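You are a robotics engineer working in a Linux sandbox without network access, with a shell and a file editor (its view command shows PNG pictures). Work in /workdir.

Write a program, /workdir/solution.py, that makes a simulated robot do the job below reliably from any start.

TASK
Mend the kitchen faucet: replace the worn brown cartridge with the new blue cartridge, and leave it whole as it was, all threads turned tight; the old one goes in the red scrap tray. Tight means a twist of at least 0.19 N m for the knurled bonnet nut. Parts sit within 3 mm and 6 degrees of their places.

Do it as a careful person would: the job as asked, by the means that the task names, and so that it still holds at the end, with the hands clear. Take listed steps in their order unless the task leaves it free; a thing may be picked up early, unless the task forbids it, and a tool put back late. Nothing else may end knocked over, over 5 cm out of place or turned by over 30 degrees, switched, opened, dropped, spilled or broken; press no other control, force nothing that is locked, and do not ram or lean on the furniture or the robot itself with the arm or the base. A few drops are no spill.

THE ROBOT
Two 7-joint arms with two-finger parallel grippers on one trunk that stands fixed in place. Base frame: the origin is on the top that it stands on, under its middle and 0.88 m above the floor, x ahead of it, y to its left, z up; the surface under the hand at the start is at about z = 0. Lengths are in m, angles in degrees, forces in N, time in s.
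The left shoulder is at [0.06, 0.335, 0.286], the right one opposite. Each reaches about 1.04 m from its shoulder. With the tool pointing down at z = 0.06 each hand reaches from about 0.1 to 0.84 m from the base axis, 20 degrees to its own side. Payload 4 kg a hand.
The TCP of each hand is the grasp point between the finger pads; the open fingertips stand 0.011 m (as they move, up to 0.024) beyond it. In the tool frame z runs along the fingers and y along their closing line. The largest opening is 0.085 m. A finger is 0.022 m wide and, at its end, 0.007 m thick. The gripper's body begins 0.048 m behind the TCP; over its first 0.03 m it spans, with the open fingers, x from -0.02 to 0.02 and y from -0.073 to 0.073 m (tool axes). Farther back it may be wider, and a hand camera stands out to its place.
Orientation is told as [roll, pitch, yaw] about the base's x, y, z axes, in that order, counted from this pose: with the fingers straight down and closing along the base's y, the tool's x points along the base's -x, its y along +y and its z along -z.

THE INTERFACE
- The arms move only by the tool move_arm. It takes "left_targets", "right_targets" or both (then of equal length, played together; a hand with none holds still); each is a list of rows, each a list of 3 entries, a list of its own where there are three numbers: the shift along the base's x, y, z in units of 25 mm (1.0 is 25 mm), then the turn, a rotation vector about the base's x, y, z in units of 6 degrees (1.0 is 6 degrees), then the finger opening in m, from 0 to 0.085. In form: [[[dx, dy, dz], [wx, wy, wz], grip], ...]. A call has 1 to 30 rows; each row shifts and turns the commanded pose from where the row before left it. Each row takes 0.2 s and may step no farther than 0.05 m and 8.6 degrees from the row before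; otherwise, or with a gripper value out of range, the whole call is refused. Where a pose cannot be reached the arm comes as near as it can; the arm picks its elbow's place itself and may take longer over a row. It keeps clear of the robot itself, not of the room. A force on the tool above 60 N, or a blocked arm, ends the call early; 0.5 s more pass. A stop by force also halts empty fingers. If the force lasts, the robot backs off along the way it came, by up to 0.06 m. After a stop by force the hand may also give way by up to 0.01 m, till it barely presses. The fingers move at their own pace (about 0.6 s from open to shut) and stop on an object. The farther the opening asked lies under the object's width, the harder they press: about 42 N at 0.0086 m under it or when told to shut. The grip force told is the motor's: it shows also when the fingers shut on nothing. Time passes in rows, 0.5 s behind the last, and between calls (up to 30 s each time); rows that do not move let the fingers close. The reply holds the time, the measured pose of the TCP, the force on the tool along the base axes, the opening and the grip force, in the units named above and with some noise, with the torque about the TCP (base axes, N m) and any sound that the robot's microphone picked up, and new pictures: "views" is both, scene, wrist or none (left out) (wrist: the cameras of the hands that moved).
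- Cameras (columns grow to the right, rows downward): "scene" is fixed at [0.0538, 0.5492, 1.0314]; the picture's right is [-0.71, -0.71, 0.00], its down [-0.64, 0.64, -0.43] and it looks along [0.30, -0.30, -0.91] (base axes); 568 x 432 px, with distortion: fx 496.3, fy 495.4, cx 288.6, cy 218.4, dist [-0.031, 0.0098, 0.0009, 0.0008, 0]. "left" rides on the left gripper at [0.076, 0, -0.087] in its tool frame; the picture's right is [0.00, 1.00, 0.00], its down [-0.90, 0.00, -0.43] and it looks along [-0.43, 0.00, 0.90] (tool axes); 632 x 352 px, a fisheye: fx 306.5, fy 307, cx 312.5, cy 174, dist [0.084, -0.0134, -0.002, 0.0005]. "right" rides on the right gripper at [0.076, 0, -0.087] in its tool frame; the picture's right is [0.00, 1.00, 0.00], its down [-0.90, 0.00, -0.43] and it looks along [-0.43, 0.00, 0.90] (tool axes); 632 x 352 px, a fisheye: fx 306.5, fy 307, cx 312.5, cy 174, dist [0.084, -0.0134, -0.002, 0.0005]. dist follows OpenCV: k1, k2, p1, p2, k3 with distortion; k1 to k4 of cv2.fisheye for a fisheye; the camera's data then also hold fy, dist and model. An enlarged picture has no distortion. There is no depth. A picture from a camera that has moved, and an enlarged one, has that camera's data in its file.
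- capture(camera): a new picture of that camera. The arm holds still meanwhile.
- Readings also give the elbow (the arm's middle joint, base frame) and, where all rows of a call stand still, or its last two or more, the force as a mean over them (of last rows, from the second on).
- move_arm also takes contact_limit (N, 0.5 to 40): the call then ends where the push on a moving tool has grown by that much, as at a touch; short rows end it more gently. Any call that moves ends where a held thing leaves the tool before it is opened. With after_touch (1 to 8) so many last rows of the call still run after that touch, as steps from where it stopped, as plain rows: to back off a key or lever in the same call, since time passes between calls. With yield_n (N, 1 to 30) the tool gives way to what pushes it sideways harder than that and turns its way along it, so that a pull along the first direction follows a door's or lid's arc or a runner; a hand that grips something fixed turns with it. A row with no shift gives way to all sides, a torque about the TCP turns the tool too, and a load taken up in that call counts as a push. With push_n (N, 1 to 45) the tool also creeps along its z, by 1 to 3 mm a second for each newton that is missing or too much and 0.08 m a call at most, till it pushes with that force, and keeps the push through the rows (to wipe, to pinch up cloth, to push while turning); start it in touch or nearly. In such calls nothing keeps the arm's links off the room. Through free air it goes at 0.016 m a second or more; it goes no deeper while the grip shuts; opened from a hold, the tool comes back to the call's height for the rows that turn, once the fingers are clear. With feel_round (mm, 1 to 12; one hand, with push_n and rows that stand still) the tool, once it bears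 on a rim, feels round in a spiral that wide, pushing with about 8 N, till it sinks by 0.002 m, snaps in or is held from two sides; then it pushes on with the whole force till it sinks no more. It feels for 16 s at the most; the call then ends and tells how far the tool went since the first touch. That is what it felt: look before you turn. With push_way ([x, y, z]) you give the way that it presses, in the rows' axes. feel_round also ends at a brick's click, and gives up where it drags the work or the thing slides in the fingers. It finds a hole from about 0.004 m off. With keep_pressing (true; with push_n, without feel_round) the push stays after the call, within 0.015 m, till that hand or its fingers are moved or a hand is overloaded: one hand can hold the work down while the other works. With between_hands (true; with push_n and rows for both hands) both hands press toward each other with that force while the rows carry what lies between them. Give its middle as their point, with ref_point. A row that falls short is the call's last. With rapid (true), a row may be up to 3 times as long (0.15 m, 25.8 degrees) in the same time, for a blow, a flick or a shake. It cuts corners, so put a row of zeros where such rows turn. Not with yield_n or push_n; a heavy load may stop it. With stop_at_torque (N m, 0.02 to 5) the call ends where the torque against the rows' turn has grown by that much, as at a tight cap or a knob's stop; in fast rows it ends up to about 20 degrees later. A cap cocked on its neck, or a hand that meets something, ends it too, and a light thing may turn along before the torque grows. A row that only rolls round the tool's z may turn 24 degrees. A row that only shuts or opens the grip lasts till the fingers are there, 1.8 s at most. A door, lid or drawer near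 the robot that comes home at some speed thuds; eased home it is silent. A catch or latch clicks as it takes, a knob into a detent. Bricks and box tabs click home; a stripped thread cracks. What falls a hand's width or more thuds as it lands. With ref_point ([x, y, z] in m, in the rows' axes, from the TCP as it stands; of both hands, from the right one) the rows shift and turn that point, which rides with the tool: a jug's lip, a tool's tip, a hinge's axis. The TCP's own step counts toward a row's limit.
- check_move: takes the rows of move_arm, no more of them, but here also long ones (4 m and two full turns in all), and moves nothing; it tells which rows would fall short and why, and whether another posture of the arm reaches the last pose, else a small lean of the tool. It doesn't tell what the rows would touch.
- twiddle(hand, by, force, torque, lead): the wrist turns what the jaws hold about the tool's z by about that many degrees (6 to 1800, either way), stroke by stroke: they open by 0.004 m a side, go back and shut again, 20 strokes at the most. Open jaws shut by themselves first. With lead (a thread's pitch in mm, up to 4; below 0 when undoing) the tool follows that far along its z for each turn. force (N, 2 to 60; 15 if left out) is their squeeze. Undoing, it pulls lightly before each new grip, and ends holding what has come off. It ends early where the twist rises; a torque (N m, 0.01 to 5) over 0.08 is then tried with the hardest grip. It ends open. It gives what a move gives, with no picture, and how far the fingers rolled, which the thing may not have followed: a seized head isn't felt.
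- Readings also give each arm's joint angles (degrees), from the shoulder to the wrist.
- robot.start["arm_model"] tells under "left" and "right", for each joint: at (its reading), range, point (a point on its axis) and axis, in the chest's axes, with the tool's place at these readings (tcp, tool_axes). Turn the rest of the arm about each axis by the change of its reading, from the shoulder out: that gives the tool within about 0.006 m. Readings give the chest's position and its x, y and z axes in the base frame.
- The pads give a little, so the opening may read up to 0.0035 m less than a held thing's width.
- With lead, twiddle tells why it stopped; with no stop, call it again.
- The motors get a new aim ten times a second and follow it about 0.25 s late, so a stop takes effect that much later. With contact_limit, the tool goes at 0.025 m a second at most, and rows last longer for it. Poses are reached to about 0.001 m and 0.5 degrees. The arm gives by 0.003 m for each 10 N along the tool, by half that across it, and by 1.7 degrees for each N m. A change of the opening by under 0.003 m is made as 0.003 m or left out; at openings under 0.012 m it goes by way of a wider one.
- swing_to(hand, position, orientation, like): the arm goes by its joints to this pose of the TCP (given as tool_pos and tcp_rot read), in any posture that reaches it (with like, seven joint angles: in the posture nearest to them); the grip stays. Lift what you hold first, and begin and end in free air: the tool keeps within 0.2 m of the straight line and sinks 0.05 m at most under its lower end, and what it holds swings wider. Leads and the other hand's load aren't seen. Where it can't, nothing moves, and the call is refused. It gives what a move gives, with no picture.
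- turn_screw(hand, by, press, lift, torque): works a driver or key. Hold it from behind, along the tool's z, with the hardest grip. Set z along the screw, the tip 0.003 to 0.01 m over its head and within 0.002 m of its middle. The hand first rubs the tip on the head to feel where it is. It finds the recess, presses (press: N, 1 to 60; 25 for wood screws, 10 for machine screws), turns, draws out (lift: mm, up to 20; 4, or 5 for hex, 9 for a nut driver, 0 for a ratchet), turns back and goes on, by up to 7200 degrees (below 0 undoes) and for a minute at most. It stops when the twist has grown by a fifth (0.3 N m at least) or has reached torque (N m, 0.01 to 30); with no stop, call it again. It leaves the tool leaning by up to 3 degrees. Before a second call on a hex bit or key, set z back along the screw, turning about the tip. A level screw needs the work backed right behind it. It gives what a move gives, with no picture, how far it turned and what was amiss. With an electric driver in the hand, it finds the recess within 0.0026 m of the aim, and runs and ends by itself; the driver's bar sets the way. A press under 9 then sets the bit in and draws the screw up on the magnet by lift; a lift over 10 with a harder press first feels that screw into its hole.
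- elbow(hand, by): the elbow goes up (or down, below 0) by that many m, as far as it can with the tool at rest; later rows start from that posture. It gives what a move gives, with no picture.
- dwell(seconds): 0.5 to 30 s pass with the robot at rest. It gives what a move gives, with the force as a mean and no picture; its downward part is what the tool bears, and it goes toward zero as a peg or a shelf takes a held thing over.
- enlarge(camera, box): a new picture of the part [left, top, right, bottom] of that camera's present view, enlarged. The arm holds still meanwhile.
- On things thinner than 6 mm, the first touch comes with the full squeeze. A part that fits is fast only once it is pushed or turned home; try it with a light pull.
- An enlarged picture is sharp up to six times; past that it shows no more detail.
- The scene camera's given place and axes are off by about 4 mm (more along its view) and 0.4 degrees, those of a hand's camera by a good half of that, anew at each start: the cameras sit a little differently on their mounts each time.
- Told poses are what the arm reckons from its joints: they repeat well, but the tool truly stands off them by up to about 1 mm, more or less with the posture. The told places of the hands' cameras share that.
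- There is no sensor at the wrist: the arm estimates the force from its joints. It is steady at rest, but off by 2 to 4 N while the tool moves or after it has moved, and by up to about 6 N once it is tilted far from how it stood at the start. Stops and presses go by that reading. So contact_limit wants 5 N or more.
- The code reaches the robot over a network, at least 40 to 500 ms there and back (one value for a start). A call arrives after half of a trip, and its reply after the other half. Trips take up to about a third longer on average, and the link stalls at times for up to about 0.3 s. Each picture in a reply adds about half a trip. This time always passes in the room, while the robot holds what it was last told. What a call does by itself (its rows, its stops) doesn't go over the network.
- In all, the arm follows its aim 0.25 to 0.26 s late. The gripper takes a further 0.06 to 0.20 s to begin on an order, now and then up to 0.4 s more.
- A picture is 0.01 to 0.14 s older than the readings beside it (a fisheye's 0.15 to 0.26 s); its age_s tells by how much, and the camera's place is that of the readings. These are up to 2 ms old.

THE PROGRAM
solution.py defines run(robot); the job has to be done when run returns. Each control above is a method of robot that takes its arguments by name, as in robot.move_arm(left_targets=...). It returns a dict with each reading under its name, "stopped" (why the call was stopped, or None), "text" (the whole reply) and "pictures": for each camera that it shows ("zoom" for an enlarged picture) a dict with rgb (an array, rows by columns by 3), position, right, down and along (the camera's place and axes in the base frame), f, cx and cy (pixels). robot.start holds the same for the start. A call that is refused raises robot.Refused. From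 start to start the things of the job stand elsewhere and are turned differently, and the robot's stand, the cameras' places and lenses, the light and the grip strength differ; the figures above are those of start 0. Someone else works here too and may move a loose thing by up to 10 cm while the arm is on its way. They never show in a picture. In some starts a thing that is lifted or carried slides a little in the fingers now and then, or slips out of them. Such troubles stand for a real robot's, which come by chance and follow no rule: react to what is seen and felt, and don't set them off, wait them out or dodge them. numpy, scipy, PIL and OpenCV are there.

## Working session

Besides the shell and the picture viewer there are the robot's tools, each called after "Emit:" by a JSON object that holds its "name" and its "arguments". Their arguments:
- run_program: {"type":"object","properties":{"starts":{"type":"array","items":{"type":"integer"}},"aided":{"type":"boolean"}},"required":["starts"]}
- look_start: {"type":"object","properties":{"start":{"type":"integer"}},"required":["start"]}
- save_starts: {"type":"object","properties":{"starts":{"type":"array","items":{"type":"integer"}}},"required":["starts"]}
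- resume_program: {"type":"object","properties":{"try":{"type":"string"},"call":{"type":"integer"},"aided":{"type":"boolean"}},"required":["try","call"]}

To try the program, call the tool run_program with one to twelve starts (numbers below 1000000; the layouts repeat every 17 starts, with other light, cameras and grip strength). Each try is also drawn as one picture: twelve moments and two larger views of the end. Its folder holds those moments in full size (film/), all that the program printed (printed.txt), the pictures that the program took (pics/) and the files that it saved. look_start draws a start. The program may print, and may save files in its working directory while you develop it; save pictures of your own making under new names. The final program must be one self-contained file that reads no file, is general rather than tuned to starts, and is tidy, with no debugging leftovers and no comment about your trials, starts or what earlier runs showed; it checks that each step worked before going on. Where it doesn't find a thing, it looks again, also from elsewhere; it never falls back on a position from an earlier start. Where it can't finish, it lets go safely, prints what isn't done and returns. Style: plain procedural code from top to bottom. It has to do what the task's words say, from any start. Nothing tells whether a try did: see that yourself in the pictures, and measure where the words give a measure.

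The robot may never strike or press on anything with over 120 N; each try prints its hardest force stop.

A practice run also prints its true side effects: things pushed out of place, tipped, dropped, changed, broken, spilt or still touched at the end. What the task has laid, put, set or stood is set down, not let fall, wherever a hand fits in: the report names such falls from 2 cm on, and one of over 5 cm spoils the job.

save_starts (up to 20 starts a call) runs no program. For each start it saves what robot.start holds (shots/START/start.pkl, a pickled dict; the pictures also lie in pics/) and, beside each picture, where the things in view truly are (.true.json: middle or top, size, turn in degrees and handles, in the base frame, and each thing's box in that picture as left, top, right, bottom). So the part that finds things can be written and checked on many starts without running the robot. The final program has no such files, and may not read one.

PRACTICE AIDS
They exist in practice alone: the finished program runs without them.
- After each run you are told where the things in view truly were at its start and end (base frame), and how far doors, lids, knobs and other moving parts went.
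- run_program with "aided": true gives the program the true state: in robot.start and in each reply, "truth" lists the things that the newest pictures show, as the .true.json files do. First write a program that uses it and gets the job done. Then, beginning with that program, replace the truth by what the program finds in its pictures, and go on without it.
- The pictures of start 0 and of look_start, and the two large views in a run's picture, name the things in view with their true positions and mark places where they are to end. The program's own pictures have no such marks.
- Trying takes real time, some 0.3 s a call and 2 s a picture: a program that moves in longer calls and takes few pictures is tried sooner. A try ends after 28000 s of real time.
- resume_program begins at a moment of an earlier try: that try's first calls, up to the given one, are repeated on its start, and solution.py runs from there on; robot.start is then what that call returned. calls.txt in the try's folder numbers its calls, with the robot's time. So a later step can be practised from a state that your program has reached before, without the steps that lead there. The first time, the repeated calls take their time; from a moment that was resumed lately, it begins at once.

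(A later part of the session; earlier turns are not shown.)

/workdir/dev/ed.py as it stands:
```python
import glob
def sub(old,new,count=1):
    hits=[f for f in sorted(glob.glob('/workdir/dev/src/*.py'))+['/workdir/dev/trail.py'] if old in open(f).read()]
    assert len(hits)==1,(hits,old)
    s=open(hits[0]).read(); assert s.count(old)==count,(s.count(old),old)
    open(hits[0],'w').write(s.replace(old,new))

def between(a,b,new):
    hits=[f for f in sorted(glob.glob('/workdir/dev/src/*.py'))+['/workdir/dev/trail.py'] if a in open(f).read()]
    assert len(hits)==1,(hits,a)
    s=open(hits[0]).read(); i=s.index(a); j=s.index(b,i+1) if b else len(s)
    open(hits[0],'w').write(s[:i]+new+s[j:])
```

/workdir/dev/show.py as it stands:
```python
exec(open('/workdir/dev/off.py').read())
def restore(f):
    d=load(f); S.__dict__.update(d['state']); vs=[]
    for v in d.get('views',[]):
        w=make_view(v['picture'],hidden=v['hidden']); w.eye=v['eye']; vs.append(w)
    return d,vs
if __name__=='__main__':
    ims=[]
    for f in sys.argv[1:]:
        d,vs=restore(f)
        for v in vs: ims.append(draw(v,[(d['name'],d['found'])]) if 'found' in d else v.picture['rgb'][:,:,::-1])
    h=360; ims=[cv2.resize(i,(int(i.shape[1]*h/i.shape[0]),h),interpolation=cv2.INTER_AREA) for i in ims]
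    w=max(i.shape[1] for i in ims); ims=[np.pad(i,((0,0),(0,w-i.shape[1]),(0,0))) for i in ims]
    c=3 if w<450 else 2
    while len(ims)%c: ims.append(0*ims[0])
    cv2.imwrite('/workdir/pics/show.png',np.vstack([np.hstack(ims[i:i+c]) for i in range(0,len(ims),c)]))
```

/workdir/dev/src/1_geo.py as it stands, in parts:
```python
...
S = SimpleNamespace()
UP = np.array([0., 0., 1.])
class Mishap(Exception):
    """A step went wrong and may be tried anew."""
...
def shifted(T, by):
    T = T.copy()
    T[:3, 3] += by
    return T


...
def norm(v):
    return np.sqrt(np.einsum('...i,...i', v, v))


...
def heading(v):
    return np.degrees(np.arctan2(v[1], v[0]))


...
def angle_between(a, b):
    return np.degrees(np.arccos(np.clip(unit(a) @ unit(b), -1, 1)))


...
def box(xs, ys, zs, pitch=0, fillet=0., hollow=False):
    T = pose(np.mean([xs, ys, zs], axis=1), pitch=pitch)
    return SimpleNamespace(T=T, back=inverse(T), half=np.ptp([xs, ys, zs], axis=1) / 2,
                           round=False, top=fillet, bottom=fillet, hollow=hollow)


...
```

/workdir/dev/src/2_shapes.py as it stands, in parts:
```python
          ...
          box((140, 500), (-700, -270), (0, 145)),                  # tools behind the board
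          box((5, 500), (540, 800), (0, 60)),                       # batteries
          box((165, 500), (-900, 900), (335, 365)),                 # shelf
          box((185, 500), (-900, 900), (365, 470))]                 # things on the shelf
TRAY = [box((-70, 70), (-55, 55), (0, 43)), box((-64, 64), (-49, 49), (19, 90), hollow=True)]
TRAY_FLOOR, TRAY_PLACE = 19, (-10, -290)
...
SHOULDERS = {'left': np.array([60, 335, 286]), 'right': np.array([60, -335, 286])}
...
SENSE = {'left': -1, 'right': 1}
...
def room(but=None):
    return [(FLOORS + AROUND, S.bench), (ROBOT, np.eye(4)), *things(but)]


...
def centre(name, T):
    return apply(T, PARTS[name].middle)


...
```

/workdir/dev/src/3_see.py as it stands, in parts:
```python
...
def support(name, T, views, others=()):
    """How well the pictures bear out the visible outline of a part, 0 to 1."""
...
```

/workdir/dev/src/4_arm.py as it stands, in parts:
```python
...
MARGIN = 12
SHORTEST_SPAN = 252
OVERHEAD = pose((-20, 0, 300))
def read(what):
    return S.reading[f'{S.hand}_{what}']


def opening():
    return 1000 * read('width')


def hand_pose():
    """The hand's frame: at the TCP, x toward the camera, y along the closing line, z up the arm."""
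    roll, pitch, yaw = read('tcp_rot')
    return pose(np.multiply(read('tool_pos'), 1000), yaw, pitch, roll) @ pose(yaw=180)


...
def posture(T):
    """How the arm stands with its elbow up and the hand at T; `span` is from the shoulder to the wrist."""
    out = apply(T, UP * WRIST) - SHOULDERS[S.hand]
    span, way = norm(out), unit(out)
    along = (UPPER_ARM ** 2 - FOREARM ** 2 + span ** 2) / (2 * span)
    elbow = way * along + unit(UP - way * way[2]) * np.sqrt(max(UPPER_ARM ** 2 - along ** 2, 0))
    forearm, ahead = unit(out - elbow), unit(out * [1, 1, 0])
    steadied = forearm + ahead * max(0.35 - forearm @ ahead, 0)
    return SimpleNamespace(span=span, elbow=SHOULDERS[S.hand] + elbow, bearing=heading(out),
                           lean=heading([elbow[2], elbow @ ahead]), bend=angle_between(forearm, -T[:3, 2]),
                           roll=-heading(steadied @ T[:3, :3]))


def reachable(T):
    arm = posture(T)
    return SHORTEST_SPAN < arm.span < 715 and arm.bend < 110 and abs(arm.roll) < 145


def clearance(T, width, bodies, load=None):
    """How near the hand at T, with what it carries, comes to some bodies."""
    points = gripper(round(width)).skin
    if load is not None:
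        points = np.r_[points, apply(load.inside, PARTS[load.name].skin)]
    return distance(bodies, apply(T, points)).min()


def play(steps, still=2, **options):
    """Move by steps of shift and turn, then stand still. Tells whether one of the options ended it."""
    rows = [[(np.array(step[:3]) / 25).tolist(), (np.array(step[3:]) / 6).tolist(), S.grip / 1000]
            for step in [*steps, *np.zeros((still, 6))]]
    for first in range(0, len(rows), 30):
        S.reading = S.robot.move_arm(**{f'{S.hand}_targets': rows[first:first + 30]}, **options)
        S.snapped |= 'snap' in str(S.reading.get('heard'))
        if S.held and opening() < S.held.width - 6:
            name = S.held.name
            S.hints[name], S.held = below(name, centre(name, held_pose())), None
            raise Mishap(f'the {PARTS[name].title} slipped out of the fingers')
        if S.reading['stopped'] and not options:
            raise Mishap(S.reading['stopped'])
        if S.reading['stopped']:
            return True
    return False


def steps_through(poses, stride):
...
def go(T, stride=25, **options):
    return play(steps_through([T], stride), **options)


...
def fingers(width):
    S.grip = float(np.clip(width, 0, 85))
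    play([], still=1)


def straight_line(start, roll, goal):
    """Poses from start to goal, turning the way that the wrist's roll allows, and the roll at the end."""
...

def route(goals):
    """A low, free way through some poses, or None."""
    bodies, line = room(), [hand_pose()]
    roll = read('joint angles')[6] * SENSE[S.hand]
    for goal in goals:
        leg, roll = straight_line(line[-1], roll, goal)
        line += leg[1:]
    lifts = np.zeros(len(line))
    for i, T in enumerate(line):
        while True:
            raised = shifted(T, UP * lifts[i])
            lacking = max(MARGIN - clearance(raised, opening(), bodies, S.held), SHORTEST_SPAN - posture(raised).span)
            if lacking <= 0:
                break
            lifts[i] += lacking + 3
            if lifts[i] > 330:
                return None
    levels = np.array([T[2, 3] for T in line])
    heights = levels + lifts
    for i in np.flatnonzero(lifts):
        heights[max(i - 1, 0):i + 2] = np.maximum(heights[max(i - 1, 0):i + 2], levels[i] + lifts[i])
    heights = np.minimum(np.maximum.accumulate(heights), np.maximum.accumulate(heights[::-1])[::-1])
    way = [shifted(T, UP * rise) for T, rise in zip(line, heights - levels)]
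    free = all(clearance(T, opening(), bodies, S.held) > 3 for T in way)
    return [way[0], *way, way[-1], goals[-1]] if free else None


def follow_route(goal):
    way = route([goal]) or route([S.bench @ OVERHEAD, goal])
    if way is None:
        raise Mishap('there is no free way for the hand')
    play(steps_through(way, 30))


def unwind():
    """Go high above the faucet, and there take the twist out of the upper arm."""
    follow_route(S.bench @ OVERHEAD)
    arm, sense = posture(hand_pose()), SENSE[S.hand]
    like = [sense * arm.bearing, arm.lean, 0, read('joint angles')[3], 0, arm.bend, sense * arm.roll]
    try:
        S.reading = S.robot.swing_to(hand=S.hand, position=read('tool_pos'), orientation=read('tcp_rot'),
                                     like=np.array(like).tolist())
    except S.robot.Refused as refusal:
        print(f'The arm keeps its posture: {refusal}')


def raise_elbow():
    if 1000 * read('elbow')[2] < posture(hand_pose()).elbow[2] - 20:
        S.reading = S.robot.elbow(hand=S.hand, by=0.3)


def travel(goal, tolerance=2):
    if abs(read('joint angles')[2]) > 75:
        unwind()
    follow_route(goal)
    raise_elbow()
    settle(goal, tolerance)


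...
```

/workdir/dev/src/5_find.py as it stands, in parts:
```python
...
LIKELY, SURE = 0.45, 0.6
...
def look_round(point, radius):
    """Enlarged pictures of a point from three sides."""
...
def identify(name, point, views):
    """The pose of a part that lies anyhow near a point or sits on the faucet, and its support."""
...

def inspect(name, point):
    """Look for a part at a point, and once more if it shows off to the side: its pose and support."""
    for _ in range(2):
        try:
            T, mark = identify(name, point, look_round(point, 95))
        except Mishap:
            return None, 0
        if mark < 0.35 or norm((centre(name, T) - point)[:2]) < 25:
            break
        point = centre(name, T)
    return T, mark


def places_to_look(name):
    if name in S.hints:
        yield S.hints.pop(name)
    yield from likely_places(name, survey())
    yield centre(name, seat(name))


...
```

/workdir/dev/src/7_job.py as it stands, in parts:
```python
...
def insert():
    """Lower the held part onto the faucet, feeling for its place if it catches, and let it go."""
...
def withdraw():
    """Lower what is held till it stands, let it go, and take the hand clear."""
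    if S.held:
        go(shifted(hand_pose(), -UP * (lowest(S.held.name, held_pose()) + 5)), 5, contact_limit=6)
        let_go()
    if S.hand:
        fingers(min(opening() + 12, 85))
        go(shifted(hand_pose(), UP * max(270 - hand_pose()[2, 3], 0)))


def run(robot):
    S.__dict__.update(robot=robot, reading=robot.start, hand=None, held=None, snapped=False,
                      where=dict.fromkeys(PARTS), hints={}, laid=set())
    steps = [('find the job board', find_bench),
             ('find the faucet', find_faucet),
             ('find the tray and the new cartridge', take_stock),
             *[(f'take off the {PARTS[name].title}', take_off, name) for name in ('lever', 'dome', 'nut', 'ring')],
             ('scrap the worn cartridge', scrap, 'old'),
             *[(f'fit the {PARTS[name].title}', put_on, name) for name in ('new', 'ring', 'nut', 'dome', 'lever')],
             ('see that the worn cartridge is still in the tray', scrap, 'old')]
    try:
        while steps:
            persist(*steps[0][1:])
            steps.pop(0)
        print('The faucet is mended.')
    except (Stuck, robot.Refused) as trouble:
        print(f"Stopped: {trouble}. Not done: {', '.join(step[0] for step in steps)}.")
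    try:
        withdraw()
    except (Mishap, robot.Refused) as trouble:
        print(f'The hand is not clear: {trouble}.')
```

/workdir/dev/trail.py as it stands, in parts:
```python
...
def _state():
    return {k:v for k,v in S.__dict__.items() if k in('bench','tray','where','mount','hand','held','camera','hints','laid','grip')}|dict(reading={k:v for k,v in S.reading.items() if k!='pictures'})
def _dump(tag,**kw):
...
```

```bash
cd /workdir && sed -n 40,135p runs/018_start106/log.txt | sed 's/  */ /g' | cut -c1-210
```

```text
 49 118.6 at [ 0.8 -0.4 219.5] y0.2 t0.1 j [ 53. 13. 33. 111. -8. 58. -6.] roll -16 0.1s
 50 118.6 fit lever 0.80 [ -0. 0.1 137.4] y0.3 t0.1 err [ 0.1 -0.3 -0.1] y-0.2 n1 v1
 52 123.0 go-> False [ -0.3 0.7 164.6] y0.2 t0.1 aim [ 0. 0.1 164.6] y0.3 t0.1 F [0.0, 0.8, 1.9] held 
 53 123.0 fit lever 0.79 [ 0.2 -0.1 137.7] y0.3 t0.3 err [ 0.4 -0.6 0.2] y-0.2 n1 v1
 53 123.0 take <lever w38 [ 0. 0. 27.2]>
 55 125.1 SOUND ['heard: pop']
 56 127.3 fit lever 0.79 [ 1. 0.7 159.5] y0.3 t0.7 err [ 0.9 -0.7 0. ] y-0.2 n1 v1
 56 127.3 fit lever 0.78 [ 0.9 0.7 159.4] y0.3 t0.3 err [ 0.9 -0.7 -0.1] y-0.2 n3 v1
 56 127.3 hold [ 0.9 0.3 -26.9] t0.7 w38.1
 56 127.3 set_down [-340.2 239.1 0. ] y-10.5 t0.0 0
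 57 127.3 SOUND ['heard: thud']
 57 129.7 DROP lever [ 13.4 74.9 138.7] y0.3 t0.9
 58 131.1 !! Mishap the lever slipped out of the fingers | hand [ 12.7 74.4 166. ] y0.1 t0.1 w0.0 None
 59 132.7 inspect lever [13.8 74.6 60. ]
 60 136.1 at [-28.9 74.5 220.2] y0.1 t30.1 j [ 97. -0. 40. 134. 44. 32. -82.] roll -83 0.0s
 62 140.0 at [ 35.5 37.3 220. ] y-59.7 t0.2 j [ 68. 22. 52. 104. -20. 63. -58.] roll -80 0.1s
 64 146.6 at [ -4. 113.9 220.2] y114.6 t0.3 j [ 50. 17. 10. 103. -3. 60. 86.] roll 83 0.2s
 65 146.6 fit lever 0.69 [14.3 59.2 44.8] y-0.2 t0.1 err [ 0.4 -0.7 0.3] y-0.7 n9 v3
 65 146.6 identified lever 0.69 [14.3 59.2 44.8] y-0.2 t0.1 7s
 65 146.6 dump 3 ident_lever
 65 146.6 plan 0.4s ('hand', '[17.8 61.2 71.5] y29.8 t15.1', 'w', 38, 56, ('tilt 0', 'gap 0.0', True))
 65 146.6 come_to <lever w38 [ 3.4 2. 26.7]> 56
 67 159.5 at [ 30.5 68.4 124.8] y30.2 t15.1 j [ 54. 38. 31. 95. -16. 67. 22.] roll 4 0.1s
 68 159.5 fit lever 0.80 [14.2 59.3 44.7] y-0.0 t0.1 err [ 0.2 -0.6 0.2] y-0.5 n1 v1
 70 164.0 go-> False [17.6 60.7 70.3] y29.8 t15.1 aim [17.6 61.3 71.4] y30.0 t15.1 F [-1.4, 2.0, -0.9] held 
 71 164.0 fit lever 0.74 [14.3 59.2 44.8] y-0.0 t0.2 err [ 0.3 -0.7 0.3] y-0.5 n1 v1
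 71 164.0 take <lever w38 [ 3.4 2. 26.7]>
 74 168.3 fit lever 0.76 [13.8 58.9 65.2] y-0.6 t1.1 err [ 0.1 0. -0.3] y-1.1 n1 v1
 74 168.3 fit lever 0.76 [13.8 58.9 65.3] y-0.7 t1.3 err [ 0. 0. -0.2] y-1.2 n3 v1
 74 168.3 hold [ 3.3 0.1 -25.5] t14.0 w37.8
 74 168.3 set_down [-340.2 239.1 0. ] y-10.5 t0.0 0
 75 172.3 DROP lever [ 42.4 229.2 49.1] y-60.8 t3.6
 76 173.6 !! Mishap the lever slipped out of the fingers | hand [ 43.3 228.5 74.8] y-30.2 t10.4 w28.2 None
 77 175.1 inspect lever [ 41.2 229.9 32. ]
 79 181.1 at [ 43.3 226.2 220.4] y-59.6 t14.7 j [ 65. 33. 10. 79. 9. 72. -108.] roll -114 0.1s
 81 187.1 at [ 69.4 278.7 219.9] y59.7 t0.2 j [ 42. 39. -21. 69. 14. 74. 8.] roll 17 0.3s
 83 190.6 at [ 17.7 281.3 219.9] y115.1 t0.1 j [ 36. 38. -36. 77. 22. 72. 52.] roll 68 0.1s
 84 190.6 fit lever 0.63 [ 49.9 209.3 34. ] y-36.4 t87.7 TRUE [ 29.3 240.7 32. ] tilt 90 n11 v3
 84 190.6 identified lever 0.63 [ 49.9 209.3 34. ] y-36.4 t87.7 8s
 84 190.6 dump 4 ident_lever
 84 190.6 plan 0.1s ('hand', '[ 51.4 215.7 48.8] y59.7 t14.5', 'w', 38, 56, ('tilt 24', 'gap 3.4', True))
 84 190.6 come_to <lever w38 [ -0. -14.7 6.9]> 56
 86 203.5 at [ 51. 229.3 102.5] y59.9 t14.6 j [ 48. 47. -15. 78. 22. 69. 1.] roll 9 0.1s
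 87 203.5 fit lever 0.69 [ 50. 209.4 34.3] y-36.9 t87.8 TRUE [ 29.3 240.7 32. ] tilt 90 n1 v1
 89 208.0 go-> False [ 51.7 216. 48.5] y59.0 t14.6 aim [ 51.5 215.8 49.2] y59.2 t14.6 F [0.4, 0.4, 1.6] held 
 90 208.0 fit lever 0.75 [ 50. 209.7 34.7] y-37.0 t88.0 TRUE [ 29.3 240.7 32. ] tilt 90 n1 v1
 90 208.0 take <lever w38 [ -0. -14.7 6.9]>
 93 211.7 fit lever 0.80 [ 50.2 210. 54.2] y-36.9 t89.3 TRUE [ 29.3 240.7 51. ] tilt 90 n1 v1
 93 211.7 fit lever 0.81 [ 50.2 210. 54.3] y-36.9 t89.8 TRUE [ 29.3 240.7 51. ] tilt 90 n3 v1
 93 211.7 hold [ -2.8 0.1 -15.2] t76.4 w37.8
 93 211.7 set_down [-340.2 239.1 0. ] y-10.5 t24.0 3.38
 93 211.7 !! Mishap there is no room for the lever | hand [ 51.9 216.1 68.3] y59.0 t14.6 w37.8 None
 93 211.7 put_away
 93 211.7 set_down [-340.2 239.1 0. ] y-10.5 t24.0 4.08
 94 217.1 DROP lever [ 54.9 245.9 72. ] y-96.7 t75.4
 95 218.5 !! Mishap the lever slipped out of the fingers | hand [ 55.2 253. 85.4] y14.7 t27.8 w0.0 None
 96 220.0 inspect lever [ 71.8 252.6 32. ]
 97 224.0 at [ 73.3 249. 220.3] y-60.1 t15.0 j [ 68. 39. 19. 70. 3. 76. -103.] roll -112 0.1s
 99 230.1 at [ 75. 256.9 219.7] y60.1 t14.7 j [ 37. 28. -16. 89. 3. 50. 19.] roll 27 0.4s
 101 233.8 at [ 47.7 302.6 220.2] y114.8 t0.5 j [ 43. 40. -26. 69. 17. 74. 58.] roll 69 0.1s
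 102 233.8 fit lever 0.34 [133.5 281. 30.8] y104.5 t89.2 TRUE [-21.7 283.7 31. ] tilt 176 n11 v3
 102 233.8 identified lever 0.34 [133.5 281. 30.8] y104.5 t89.2 8s
 102 233.8 dump 5 ident_lever
 102 233.8 survey
 106 251.9 at [ -30.8 -250. 310.9] y0.0 t10.1 j [ -8. -0. 13. 107. -6. 65. 34.] roll 32 0.2s
 110 258.8 at [-30.3 0.7 309.6] y-0.0 t10.1 j [ 12. -3. -17. 110. 3. 64. -20.] roll -23 0.1s
 112 263.1 at [-30. 249.9 310.1] y-0.0 t10.1 j [ 42. 20. -31. 85. 20. 73. -66.] roll -56 0.1s
 114 267.6 at [-30.2 149.8 310.2] y-90.0 t9.6 j [ 46. 18. -11. 86. 10. 84. -138.] roll -136 0.1s
 118 277.0 at [ -30.4 -119.9 310.2] y90.0 t10.1 j [ -4. 3. -1. 104. -10. 76. 107.] roll 106 0.2s
 119 277.0 dump 6 survey
 119 277.0 inspect lever [-22. 260. 32.]
 120 282.8 at [ 35.2 260.1 219.5] y0.2 t0.3 j [ 51. 33. -5. 78. 3. 70. -45.] roll -44 0.1s
 122 286.8 at [-44.1 221.1 220.7] y59.7 t29.8 j [ 18. 11. -37. 124. -7. 19. 24.] roll 44 0.1s
 124 290.5 at [-46.6 310.4 220. ] y115.0 t0.4 j [ 43. 35. -36. 81. 21. 70. 44.] roll 61 0.1s
 125 290.5 fit lever 0.78 [-41.6 255.8 45. ] y53.3 t175.9 TRUE [-21.7 283.7 31. ] tilt 176 n10 v3
 125 290.5 identified lever 0.78 [-41.6 255.8 45. ] y53.3 t175.9 8s
 125 290.5 dump 7 ident_lever
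 125 290.5 plan 0.5s ('hand', '[-37.1 249.5 51. ] y-50.2 t31.3', 'w', 38, 56, ('tilt 90', 'gap 0.0', False))
 125 290.5 come_to <lever w38 [ 2. -7.4 -6.2]> 56
 127 306.5 at [-21.5 225.4 99.2] y-50.2 t31.4 j [ 27. 39. -11. 105. -35. 46. -49.] roll -43 0.2s
 128 306.5 fit lever 0.78 [-41.5 255.2 45.3] y59.6 t175.9 TRUE [-21.7 283.7 31. ] tilt 176 n1 v1
 130 310.8 go-> False [-36.9 248.9 51.9] y-50.2 t31.4 aim [-36.9 248.9 51.3] y-50.2 t31.5 F [-0.6, 0.4, 1.1] held 
 131 310.8 fit lever 0.76 [-40.3 254.7 45.4] y69.1 t176.0 TRUE [-21.7 283.7 31. ] tilt 176 n1 v1
 131 310.8 take <lever w38 [ 2. -7.4 -6.2]>
 134 314.4 fit lever 0.76 [-41.7 255.5 64.8] y20.8 t176.3 TRUE [-21.7 283.7 50. ] tilt 176 n1 v1
 134 314.4 fit lever 0.76 [-41.5 255.5 64.1] y85.6 t175.8 TRUE [-21.7 283.7 50. ] tilt 176 n3 v1
 134 314.4 hold [-3.7 0. -9.9] t148.8 w37.8
 134 314.4 set_down [-340.2 239.1 0. ] y-10.5 t90.0 0
 136 323.2 !! Mishap stopped in row 2 (right hand): the arm was blocked (forearm on something outside); the commanded pose is now the measured one | hand [ 51.9 285.2 233.2] y85.0 t55.1 w37.8 stopped in row 2 (
 136 323.2 put_away
 136 323.2 set_down [-340.2 239.1 0. ] y-10.5 t90.0 0
 137 328.2 !! Mishap stopped in row 20 (right hand): the arm was blocked (hand on something outside); the commanded pose is now the measured one | hand [ 62.9 293.6 272.3] y105.8 t59.8 w37.8 stopped in row 20 (
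 137 328.2 put_away
 137 328.2 set_down [-340.2 239.1 0. ] y-10.5 t90.0 0
 138 333.1 !! Mishap stopped in row 20 (right hand): the force on the tool passed its limit at 60 N (the readings are from after the stop); the commanded pose is now the measured one | hand [ 64. 292.5 271.4] y
 138 333.1 put_away
```

View /workdir/runs/018_start106/film.png

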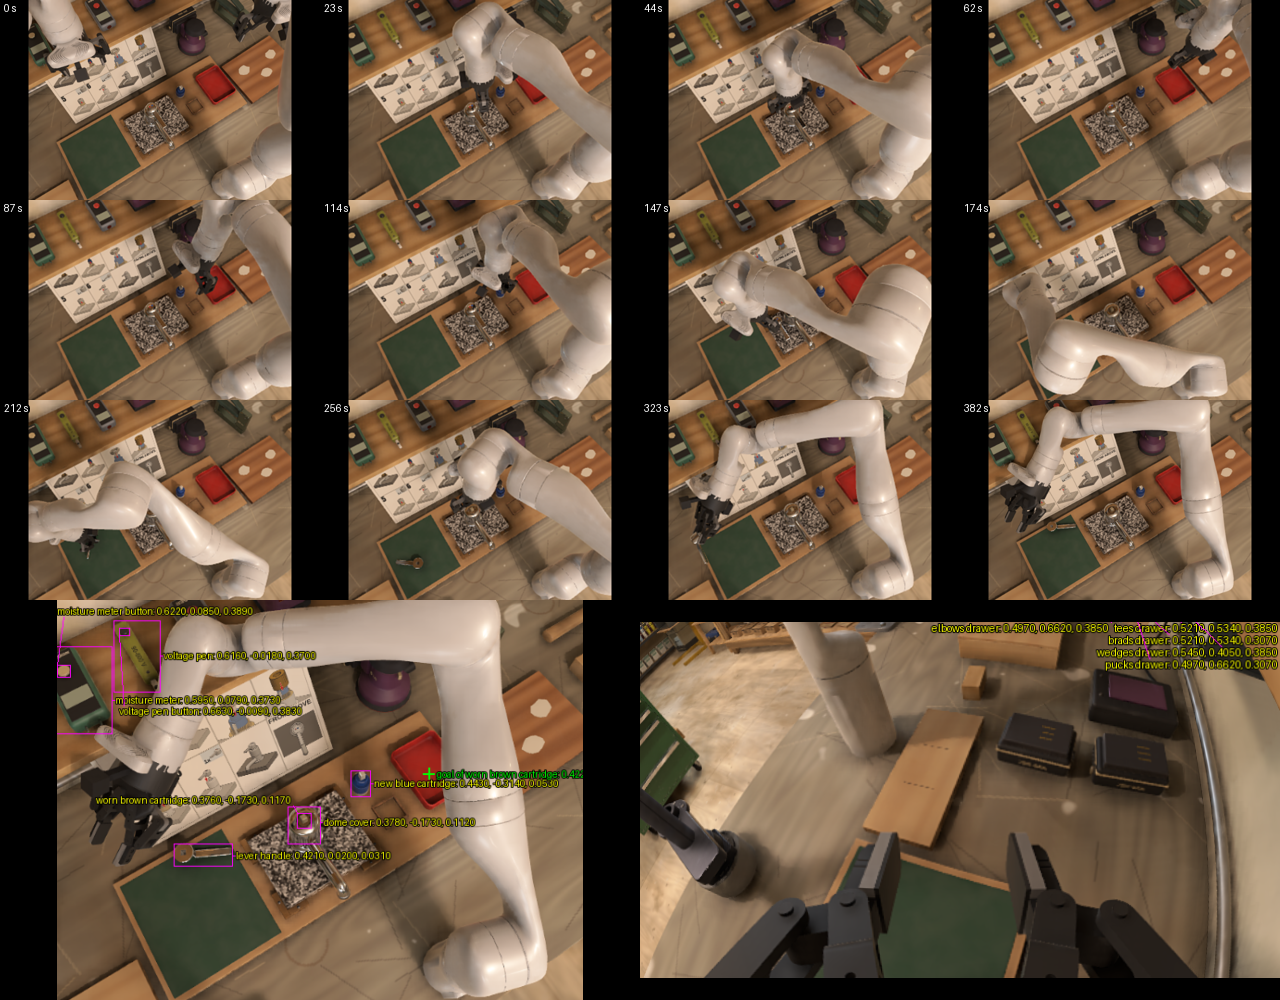

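```bash
cd /workdir && cp -r dev/src dev/src_018 && cat > /tmp/e1.py <<'EOF'
import sys; sys.path.insert(0,'/workdir/dev')
from ed import *
sub("""          box((5, 500), (540, 800), (0, 60)),                       # batteries
          box((165, 500), (-900, 900), (335, 365)),                 # shelf
          box((185, 500), (-900, 900), (365, 470))]                 # things on the shelf
""","""          box((5, 500), (540, 800), (0, 60))]                       # batteries
SHELF = [box((158, 900), (-1200, 1200), (328, 1200))]               # with all the space above it
""")
sub('''    """How the arm stands with its elbow up and the hand at T; `span` is from the shoulder to the wrist."""
''','''    """How the arm stands with its elbow up and the hand at T.

    `span` is from the shoulder to the wrist, `droop` that part of the wrist's bend which goes downward.
    """
''')
sub("""    return SimpleNamespace(span=span, elbow=SHOULDERS[S.hand] + elbow, bearing=heading(out),
""","""    droop = heading([-forearm[2], forearm @ ahead]) + heading([T[2, 2], T[:3, 2] @ ahead])
    return SimpleNamespace(span=span, elbow=SHOULDERS[S.hand] + elbow, bearing=heading(out), droop=droop,
""")
sub("""    return SHORTEST_SPAN < arm.span < 715 and arm.bend < 110 and abs(arm.roll) < 145
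""","""    return (SHORTEST_SPAN < arm.span < 715 and arm.droop > 0 and arm.bend < 110 and abs(arm.roll) < 145
            and clearance(shifted(T, UP * 20), 85, [(SHELF, S.bench)]) > MARGIN)
""")
sub("""        if S.reading['stopped'] and not options:
            raise Mishap(S.reading['stopped'])
""","""        if S.reading['stopped'] and not options:
            S.bumps += 1
            raise (Mishap if S.bumps < 4 else Stuck)(S.reading['stopped'])
""")
between("def route(goals):","def unwind():",'''def route(goals):
    """A low, free way through some poses, or None. It keeps farther from things after each bump."""
    bodies, line, margin = room(), [hand_pose()], MARGIN + 20 * S.bumps
    roll = read('joint angles')[6] * SENSE[S.hand]
    for goal in goals:
        leg, roll = straight_line(line[-1], roll, goal)
        line += leg[1:]
    lifts = np.zeros(len(line))
    for i, T in enumerate(line):
        while True:
            raised = shifted(T, UP * lifts[i])
            arm = posture(raised)
            lacking = max(margin - clearance(raised, opening(), bodies, S.held), SHORTEST_SPAN - arm.span, -arm.droop)
            if lacking <= 0:
                break
            lifts[i] += lacking + 3
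            if lifts[i] > 330:
                return None
    levels = np.array([T[2, 3] for T in line])
    heights = levels + lifts
    for i in np.flatnonzero(lifts):
        heights[max(i - 1, 0):i + 2] = np.maximum(heights[max(i - 1, 0):i + 2], levels[i] + lifts[i])
    heights = np.minimum(np.maximum.accumulate(heights), np.maximum.accumulate(heights[::-1])[::-1])
    way = [shifted(T, UP * rise) for T, rise in zip(line, heights - levels)]
    free = all(clearance(T, opening(), [*bodies, (SHELF, S.bench)], S.held) > 3 for T in way)
    return [way[0], *way, way[-1], goals[-1]] if free else None


def raise_elbow():
    if 1000 * read('elbow')[2] < posture(hand_pose()).elbow[2] - 20:
        S.reading = S.robot.elbow(hand=S.hand, by=0.3)


def follow_route(goal):
    """Go to a pose by a free way. The elbow sinks when the hand leans over, so it is raised now and then."""
    drawn_back = [shifted(T, -60 * S.bench[:3, 0]) for T in (hand_pose(), goal)]
    overhead = S.bench @ OVERHEAD
    way = (route([goal]) or route([*drawn_back, goal]) or route([overhead, goal])
           or route([drawn_back[0], overhead, drawn_back[1], goal]))
    if way is None:
        raise Mishap('there is no free way for the hand')
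    leg = []
    for T in way:
        if leg and angle_between(T[:3, 2], hand_pose()[:3, 2]) > 24:
            play(steps_through(leg, 30))
            raise_elbow()
            leg = []
        leg.append(T)
    play(steps_through(leg, 30))


''')
sub('''def raise_elbow():
    if 1000 * read('elbow')[2] < posture(hand_pose()).elbow[2] - 20:
        S.reading = S.robot.elbow(hand=S.hand, by=0.3)


def travel(''','def travel(')
sub("""    if S.hand:
        fingers(min(opening() + 12, 85))
        go(shifted(hand_pose(), UP * max(270 - hand_pose()[2, 3], 0)))
""","""    if S.tray is not None:
        fingers(opening() + 12)
        follow_route(S.bench @ OVERHEAD)
""")
sub("""hand=None, held=None, snapped=False,
""","""tray=None, held=None, snapped=False, bumps=0,
""")
sub("    except (Mishap, robot.Refused) as trouble:","    except (Mishap, Stuck, robot.Refused) as trouble:")
between("def inspect(name, point):","def places_to_look",'''def inspect(name, point):
    """Look for a part at a point, and once more if it shows off to the side: its pose and support."""
    fits = [(None, 0)]
    for _ in range(2):
        try:
            T, mark = identify(name, point, look_round(point, 95))
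        except Mishap:
            break
        fits.append((T, mark))
        if mark < 0.35 or norm(centre(name, T) - point) < (45 if mark > SURE else 25):
            break
        point = centre(name, T)
    return max(fits, key=lambda fit: fit[1])


''')
sub("'hints','laid','grip')}","'hints','laid','grip','bumps')}")
EOF
python3 /tmp/e1.py && python3 dev/t9.py; for f in runs/01[2-7]*/log.txt; do grep -B3 "slipped out" $f | sed 's/  */ /g' | cut -c1-130 | sed "s|^|$(dirname $f | cut -c6-) |"; done
```

```text
0 le(y0)55,315 do(y0)55,240 nu(y0)25,165 ri(y0)-50,165 ol(y0)-10,-290 ne*(y-15 t15)55,-165 ne(y-0) ri(y0) nu(y0) do(y0) le(y15) 3s
1 le(y-0)55,315 do(y-0)55,240 nu(y-0)25,165 ri(y-0)-50,165 ol(y-0)-10,-290 ne(y-82) ri(y-0) nu(y-0) do(y-0) le(y-0) 3s
2 le(y-0)55,315 do(y-0)55,240 nu(y-0)25,165 ri(y-0)-50,165 ol(y-0)-10,-290 ne(y116) ri(y-0) nu(y-0) do(y-0) le(y-0) 3s
3 le(y0)55,315 do(y0)55,240 nu(y0)25,165 ri(y0)-50,165 ol(y0)-10,-290 ne(y-96) ri(y0) nu(y0) do(y0) le(y15) 3s
4 le(y0)55,315 do(y0)55,240 nu(y0)25,165 ri(y0)-50,165 ol(y0)-10,-290 ne(y-142) ri(y-0) nu(y-0) do(y-0) le(y15) 3s
5 le(y-0)55,315 do(y-0)55,240 nu(y-0)25,165 ri(y-0)-50,165 ol(y-0)-10,-290 ne*(y-57 t15)55,-165 ne(y-60) ri(y-0) nu(y-0) do(y-0) le(y30) 3s
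6 le(y-0)55,315 do(y-0)55,240 nu(y-0)25,165 ri(y-0)-50,165 ol(y-0)-10,-290 ne(y114) ri(y-0) nu(y-0) do(y-0) le(y-0) 3s
7 le(y0)55,315 do(y0)55,240 nu(y0)25,165 ri(y0)-50,165 ol(y0)-10,-290 ne*(y-4 t15)55,-165 ne(y-150) ri(y0) nu(y0) do(y0) le(y0) 3s
8 le(y-0)55,315 do(y-0)55,240 nu(y-0)25,165 ri(y-0)-50,165 ol(y-0)-10,-290 ne(y-65) ri(y-0) nu(y-0) do(y-0) le(y-0) 3s
9 le(y0)55,315 do(y0)55,240 nu(y0)25,165 ri(y0)-50,165 ol(y0)-10,-290 ne(y65) ri(y-0) nu(y-0) do(y-0) le(y15) 3s
10 le(y0)55,315 do(y0)55,240 nu(y0)25,165 ri(y0)-50,165 ol(y0)-10,-290 ne(y-81) ri(y0) nu(y0) do(y0) le(y0) 3s
11 le(y0)55,315 do(y0)55,240 nu(y0)25,165 ri(y0)-50,165 ol(y0)-10,-290 ne(y67) ri(y0) nu(y0) do(y0) le(y15) 3s
12 le(y0)55,315 do(y0)55,240 nu(y0)25,165 ri(y0)-50,165 ol(y0)-10,-290 ne(y-80) ri(y0) nu(y0) do(y0) le(y0) 3s
13 le(y0)55,315 do(y0)55,240 nu(y0)25,165 ri(y0)-50,165 ol(y0)-10,-290 ne(y114) ri(y0) nu(y0) do(y0) le(y0) 3s
14 le(y0)55,315 do(y0)55,240 nu(y0)25,165 ri(y0)-50,165 ol(y0)-10,-290 ne(y116) ri(y0) nu(y0) do(y0) le(y0) 3s
15 le(y0)55,315 do(y0)55,240 nu(y0)25,165 ri(y0)-50,165 ol(y0)-10,-290 ne(y-136) ri(y0) nu(y0) do(y0) le(y0) 3s
16 le(y0)55,315 do(y0)55,240 nu(y0)25,165 ri(y0)-50,165 ol(y0)-10,-290 ne(y67) ri(y0) nu(y0) do(y0) le(y15) 3s
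016_start5  130 279.1 fit nut 0.82 [ 0. -0.4 120. ] y132.6 t0.2 err [-0.7 0.2 -0. ] y0.0 n3 v1
016_start5  130 279.1 hold [ 0.3 0.1 -34.8] t0.3 w49.6
016_start5  130 279.1 set_down [-344.3 -464.8 0. ] y-14.6 t0.0 0
016_start5  131 281.0 !! Mishap the bonnet nut slipped out of the fingers | hand [ 0.7 7.2 203.8] y126.8 t0.1 w0.0 stopped in row 4 (left han
016_start5 --
016_start5  251 521.8 fit new 0.81 [ 25.1 -150. 32.9] y-72.9 t0.3 err [-0.7 0.2 -1.1] y-0.3 n3 v1
016_start5  251 521.8 hold [ 12.4 -0.4 -65.7] t15.0 w24.0
016_start5  251 521.8 set_down [-344.3 -464.8 0. ] y-14.6 t0.0 0
016_start5  252 524.8 !! Mishap the new cartridge slipped out of the fingers | hand [ 42. -157.4 104. ] y-10.0 t10.6 w10.0 stopped in row 8 (
016_start9  60 138.0 fit lever 0.76 [ -0.2 -0.2 157.4] y0.2 t0.8 err [ 0.9 -0.5 -1.1] y0.1 n3 v1
016_start9  60 138.0 hold [ 0.1 -0.1 -26.5] t0.2 w38.1
016_start9  60 138.0 set_down [-354.4 -422.9 0. ] y13.1 t0.0 0
016_start9  61 142.2 !! Mishap the lever slipped out of the fingers | hand [ 45.8 262.5 86.2] y-0.0 t0.1 w0.0 stopped in row 15 (left hand): 
```

```bash
cd /workdir && ls runs/018_start104/*.pkl runs/018_start100/*.pkl runs/018_start102/*.pkl | xargs -n1 basename | tr '\n' ' '; grep -E "DROP|identified|inspect|!!|v3" runs/018_start104/log.txt | sed 's/  */ /g' | cut -c1-150 | head -40; ls runs/01[678]*/*ident*.pkl | wc -l; nproc
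```

```text
d001_survey.pkl d002_ident_new.pkl d003_ident_dome.pkl d004_survey.pkl d005_ident_dome.pkl d006_ident_dome.pkl d007_ident_dome.pkl d008_ident_dome.pkl d009_survey.pkl d010_ident_dome.pkl d011_ident_dome.pkl d012_ident_dome.pkl d013_survey.pkl d014_ident_dome.pkl d015_ident_dome.pkl d016_ident_dome.pkl d017_ident_dome.pkl d001_survey.pkl d002_ident_new.pkl d003_ident_old.pkl d004_survey.pkl d005_ident_old.pkl d006_ident_old.pkl d007_ident_old.pkl d008_ident_old.pkl d009_ident_old.pkl d010_ident_old.pkl d011_survey.pkl d012_ident_old.pkl d013_ident_old.pkl d014_ident_old.pkl d015_ident_old.pkl d016_ident_old.pkl d017_ident_old.pkl d018_ident_new.pkl d019_survey.pkl d020_ident_new.pkl d001_survey.pkl d002_ident_new.pkl d003_ident_dome.pkl d004_survey.pkl d005_ident_dome.pkl d006_ident_dome.pkl d007_ident_dome.pkl d008_ident_dome.pkl d009_ident_dome.pkl d010_ident_dome.pkl d011_survey.pkl d012_ident_dome.pkl d013_ident_dome.pkl d014_ident_dome.pkl d015_ident_dome.pkl d016_ident_dome.pkl d017_ident_dome.pkl d018_survey.pkl d019_ident_dome.pkl d020_ident_dome.pkl d021_ident_dome.pkl d022_ident_dome.pkl d023_ident_dome.pkl  12 33.0 fit lever 0.51 [ 1.5 -1.6 138. ] y-2.1 t0.0 err [ 1.6 -1.5 0.5] y-1.1 n3 v3
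 43 91.8 inspect new [ 58. -156. 30.]
 50 110.1 fit new 0.67 [ 57.3 -154.8 15. ] y-33.6 t0.2 err [-0.5 -0.1 -0. ] y-179.3 n3 v3
 50 110.1 fit new 0.72 [ 57.3 -154.7 15. ] y145.7 t0.2 err [-0.5 -0. 0. ] y-0.0 n4 v3
 50 110.1 identified new 0.72 [ 57.3 -154.7 15. ] y145.7 t0.2 8s
 76 162.1 DROP dome [ 10.5 44.2 169.3] y0.1 t0.4
 77 163.5 !! Mishap the dome cover slipped out of the fingers | hand [ 10.1 44. 205.5] y-0.3 t0.3 w0.0 None
 78 165.0 inspect dome [11. 44. 60.]
 84 177.7 fit dome 0.26 [23.5 58.4 73.7] y88.9 t94.2 TRUE [ 4.4 20.2 144. ] tilt 41 n2 v3
 84 177.7 identified dome 0.26 [23.5 58.4 73.7] y88.9 t94.2 2s
 105 218.2 inspect dome [134. 36. 15.]
 111 234.8 fit dome 0.31 [79.9 65.9 41.9] y0.2 t98.5 TRUE [ 4.4 20.2 144. ] tilt 41 n4 v3
 111 234.8 identified dome 0.00 [79.9 65.9 41.9] y0.2 t98.5 2s
 111 234.8 inspect dome [ 82. 304. 32.]
 117 256.1 fit dome 0.35 [107.5 311.5 45.7] y-180.0 t89.6 TRUE [ 4.4 20.2 144. ] tilt 41 n5 v3
 117 256.1 identified dome 0.00 [107.5 311.5 45.7] y-180.0 t89.6 3s
 117 256.1 inspect dome [ 2. 52. 60.]
 124 277.8 fit dome 0.25 [21.2 59.5 75.6] y88.0 t97.6 TRUE [ 4.4 20.2 144. ] tilt 41 n3 v3
 124 277.8 identified dome 0.25 [21.2 59.5 75.6] y88.0 t97.6 2s
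 124 277.8 inspect dome [ 18. 168. 32.]
 130 296.1 fit dome 0.13 [ 33. 170.8 54.4] y-87.8 t105.4 TRUE [ 4.4 20.2 144. ] tilt 41 n2 v3
 130 296.1 identified dome 0.13 [ 33. 170.8 54.4] y-87.8 t105.4 2s
 130 296.1 inspect dome [42. 20. 60.]
 137 316.9 fit dome 0.36 [ 3.9 -1.4 94.6] y81.2 t172.9 TRUE [ 4.4 20.2 144. ] tilt 41 n5 v3
 137 316.9 identified dome 0.00 [ 3.9 -1.4 94.6] y81.2 t172.9 2s
 137 316.9 inspect dome [ 0. 0. 108.6]
 151 368.0 fit dome 0.25 [ 2.7 1.6 87.8] y-0.0 t3.5 TRUE [ 4.4 20.2 144. ] tilt 41 n1 v3
 151 368.0 identified dome 0.25 [ 2.7 1.6 87.8] y-0.0 t3.5 2s
 177 432.9 inspect dome [134. 36. 15.]
 183 449.0 fit dome 0.11 [108. 67.1 10.2] y-1.6 t2.5 TRUE [ 4.4 20.2 144. ] tilt 41 n2 v3
 183 449.0 identified dome 0.00 [108. 67.1 10.2] y-1.6 t2.5 2s
 183 449.0 inspect dome [ 82. 304. 32.]
 189 469.9 fit dome 0.30 [108. 312.6 43. ] y-178.7 t88.8 TRUE [ 4.4 20.2 144. ] tilt 41 n5 v3
 189 469.9 identified dome 0.00 [108. 312.6 43. ] y-178.7 t88.8 2s
 189 469.9 inspect dome [ 94. -80. 30.]
 196 493.3 fit dome 0.30 [111.5 -69.4 44.2] y-179.7 t89.9 TRUE [ 4.4 20.2 144. ] tilt 41 n4 v3
 196 493.3 identified dome 0.30 [111.5 -69.4 44.2] y-179.7 t89.9 2s
 196 493.3 inspect dome [-2. 56. 60.]
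 203 514.7 fit dome 0.26 [11.5 50.6 83.4] y10.4 t94.2 TRUE [ 4.4 20.2 144. ] tilt 41 n5 v3
 203 514.7 identified dome 0.26 [11.5 50.6 83.4] y10.4 t94.2 3s
99
2
```

```bash
cd /workdir && python3 dev/show.py runs/018_start104/d003_ident_dome.pkl runs/018_start104/d010_ident_dome.pkl
```

```text
(no output)
```

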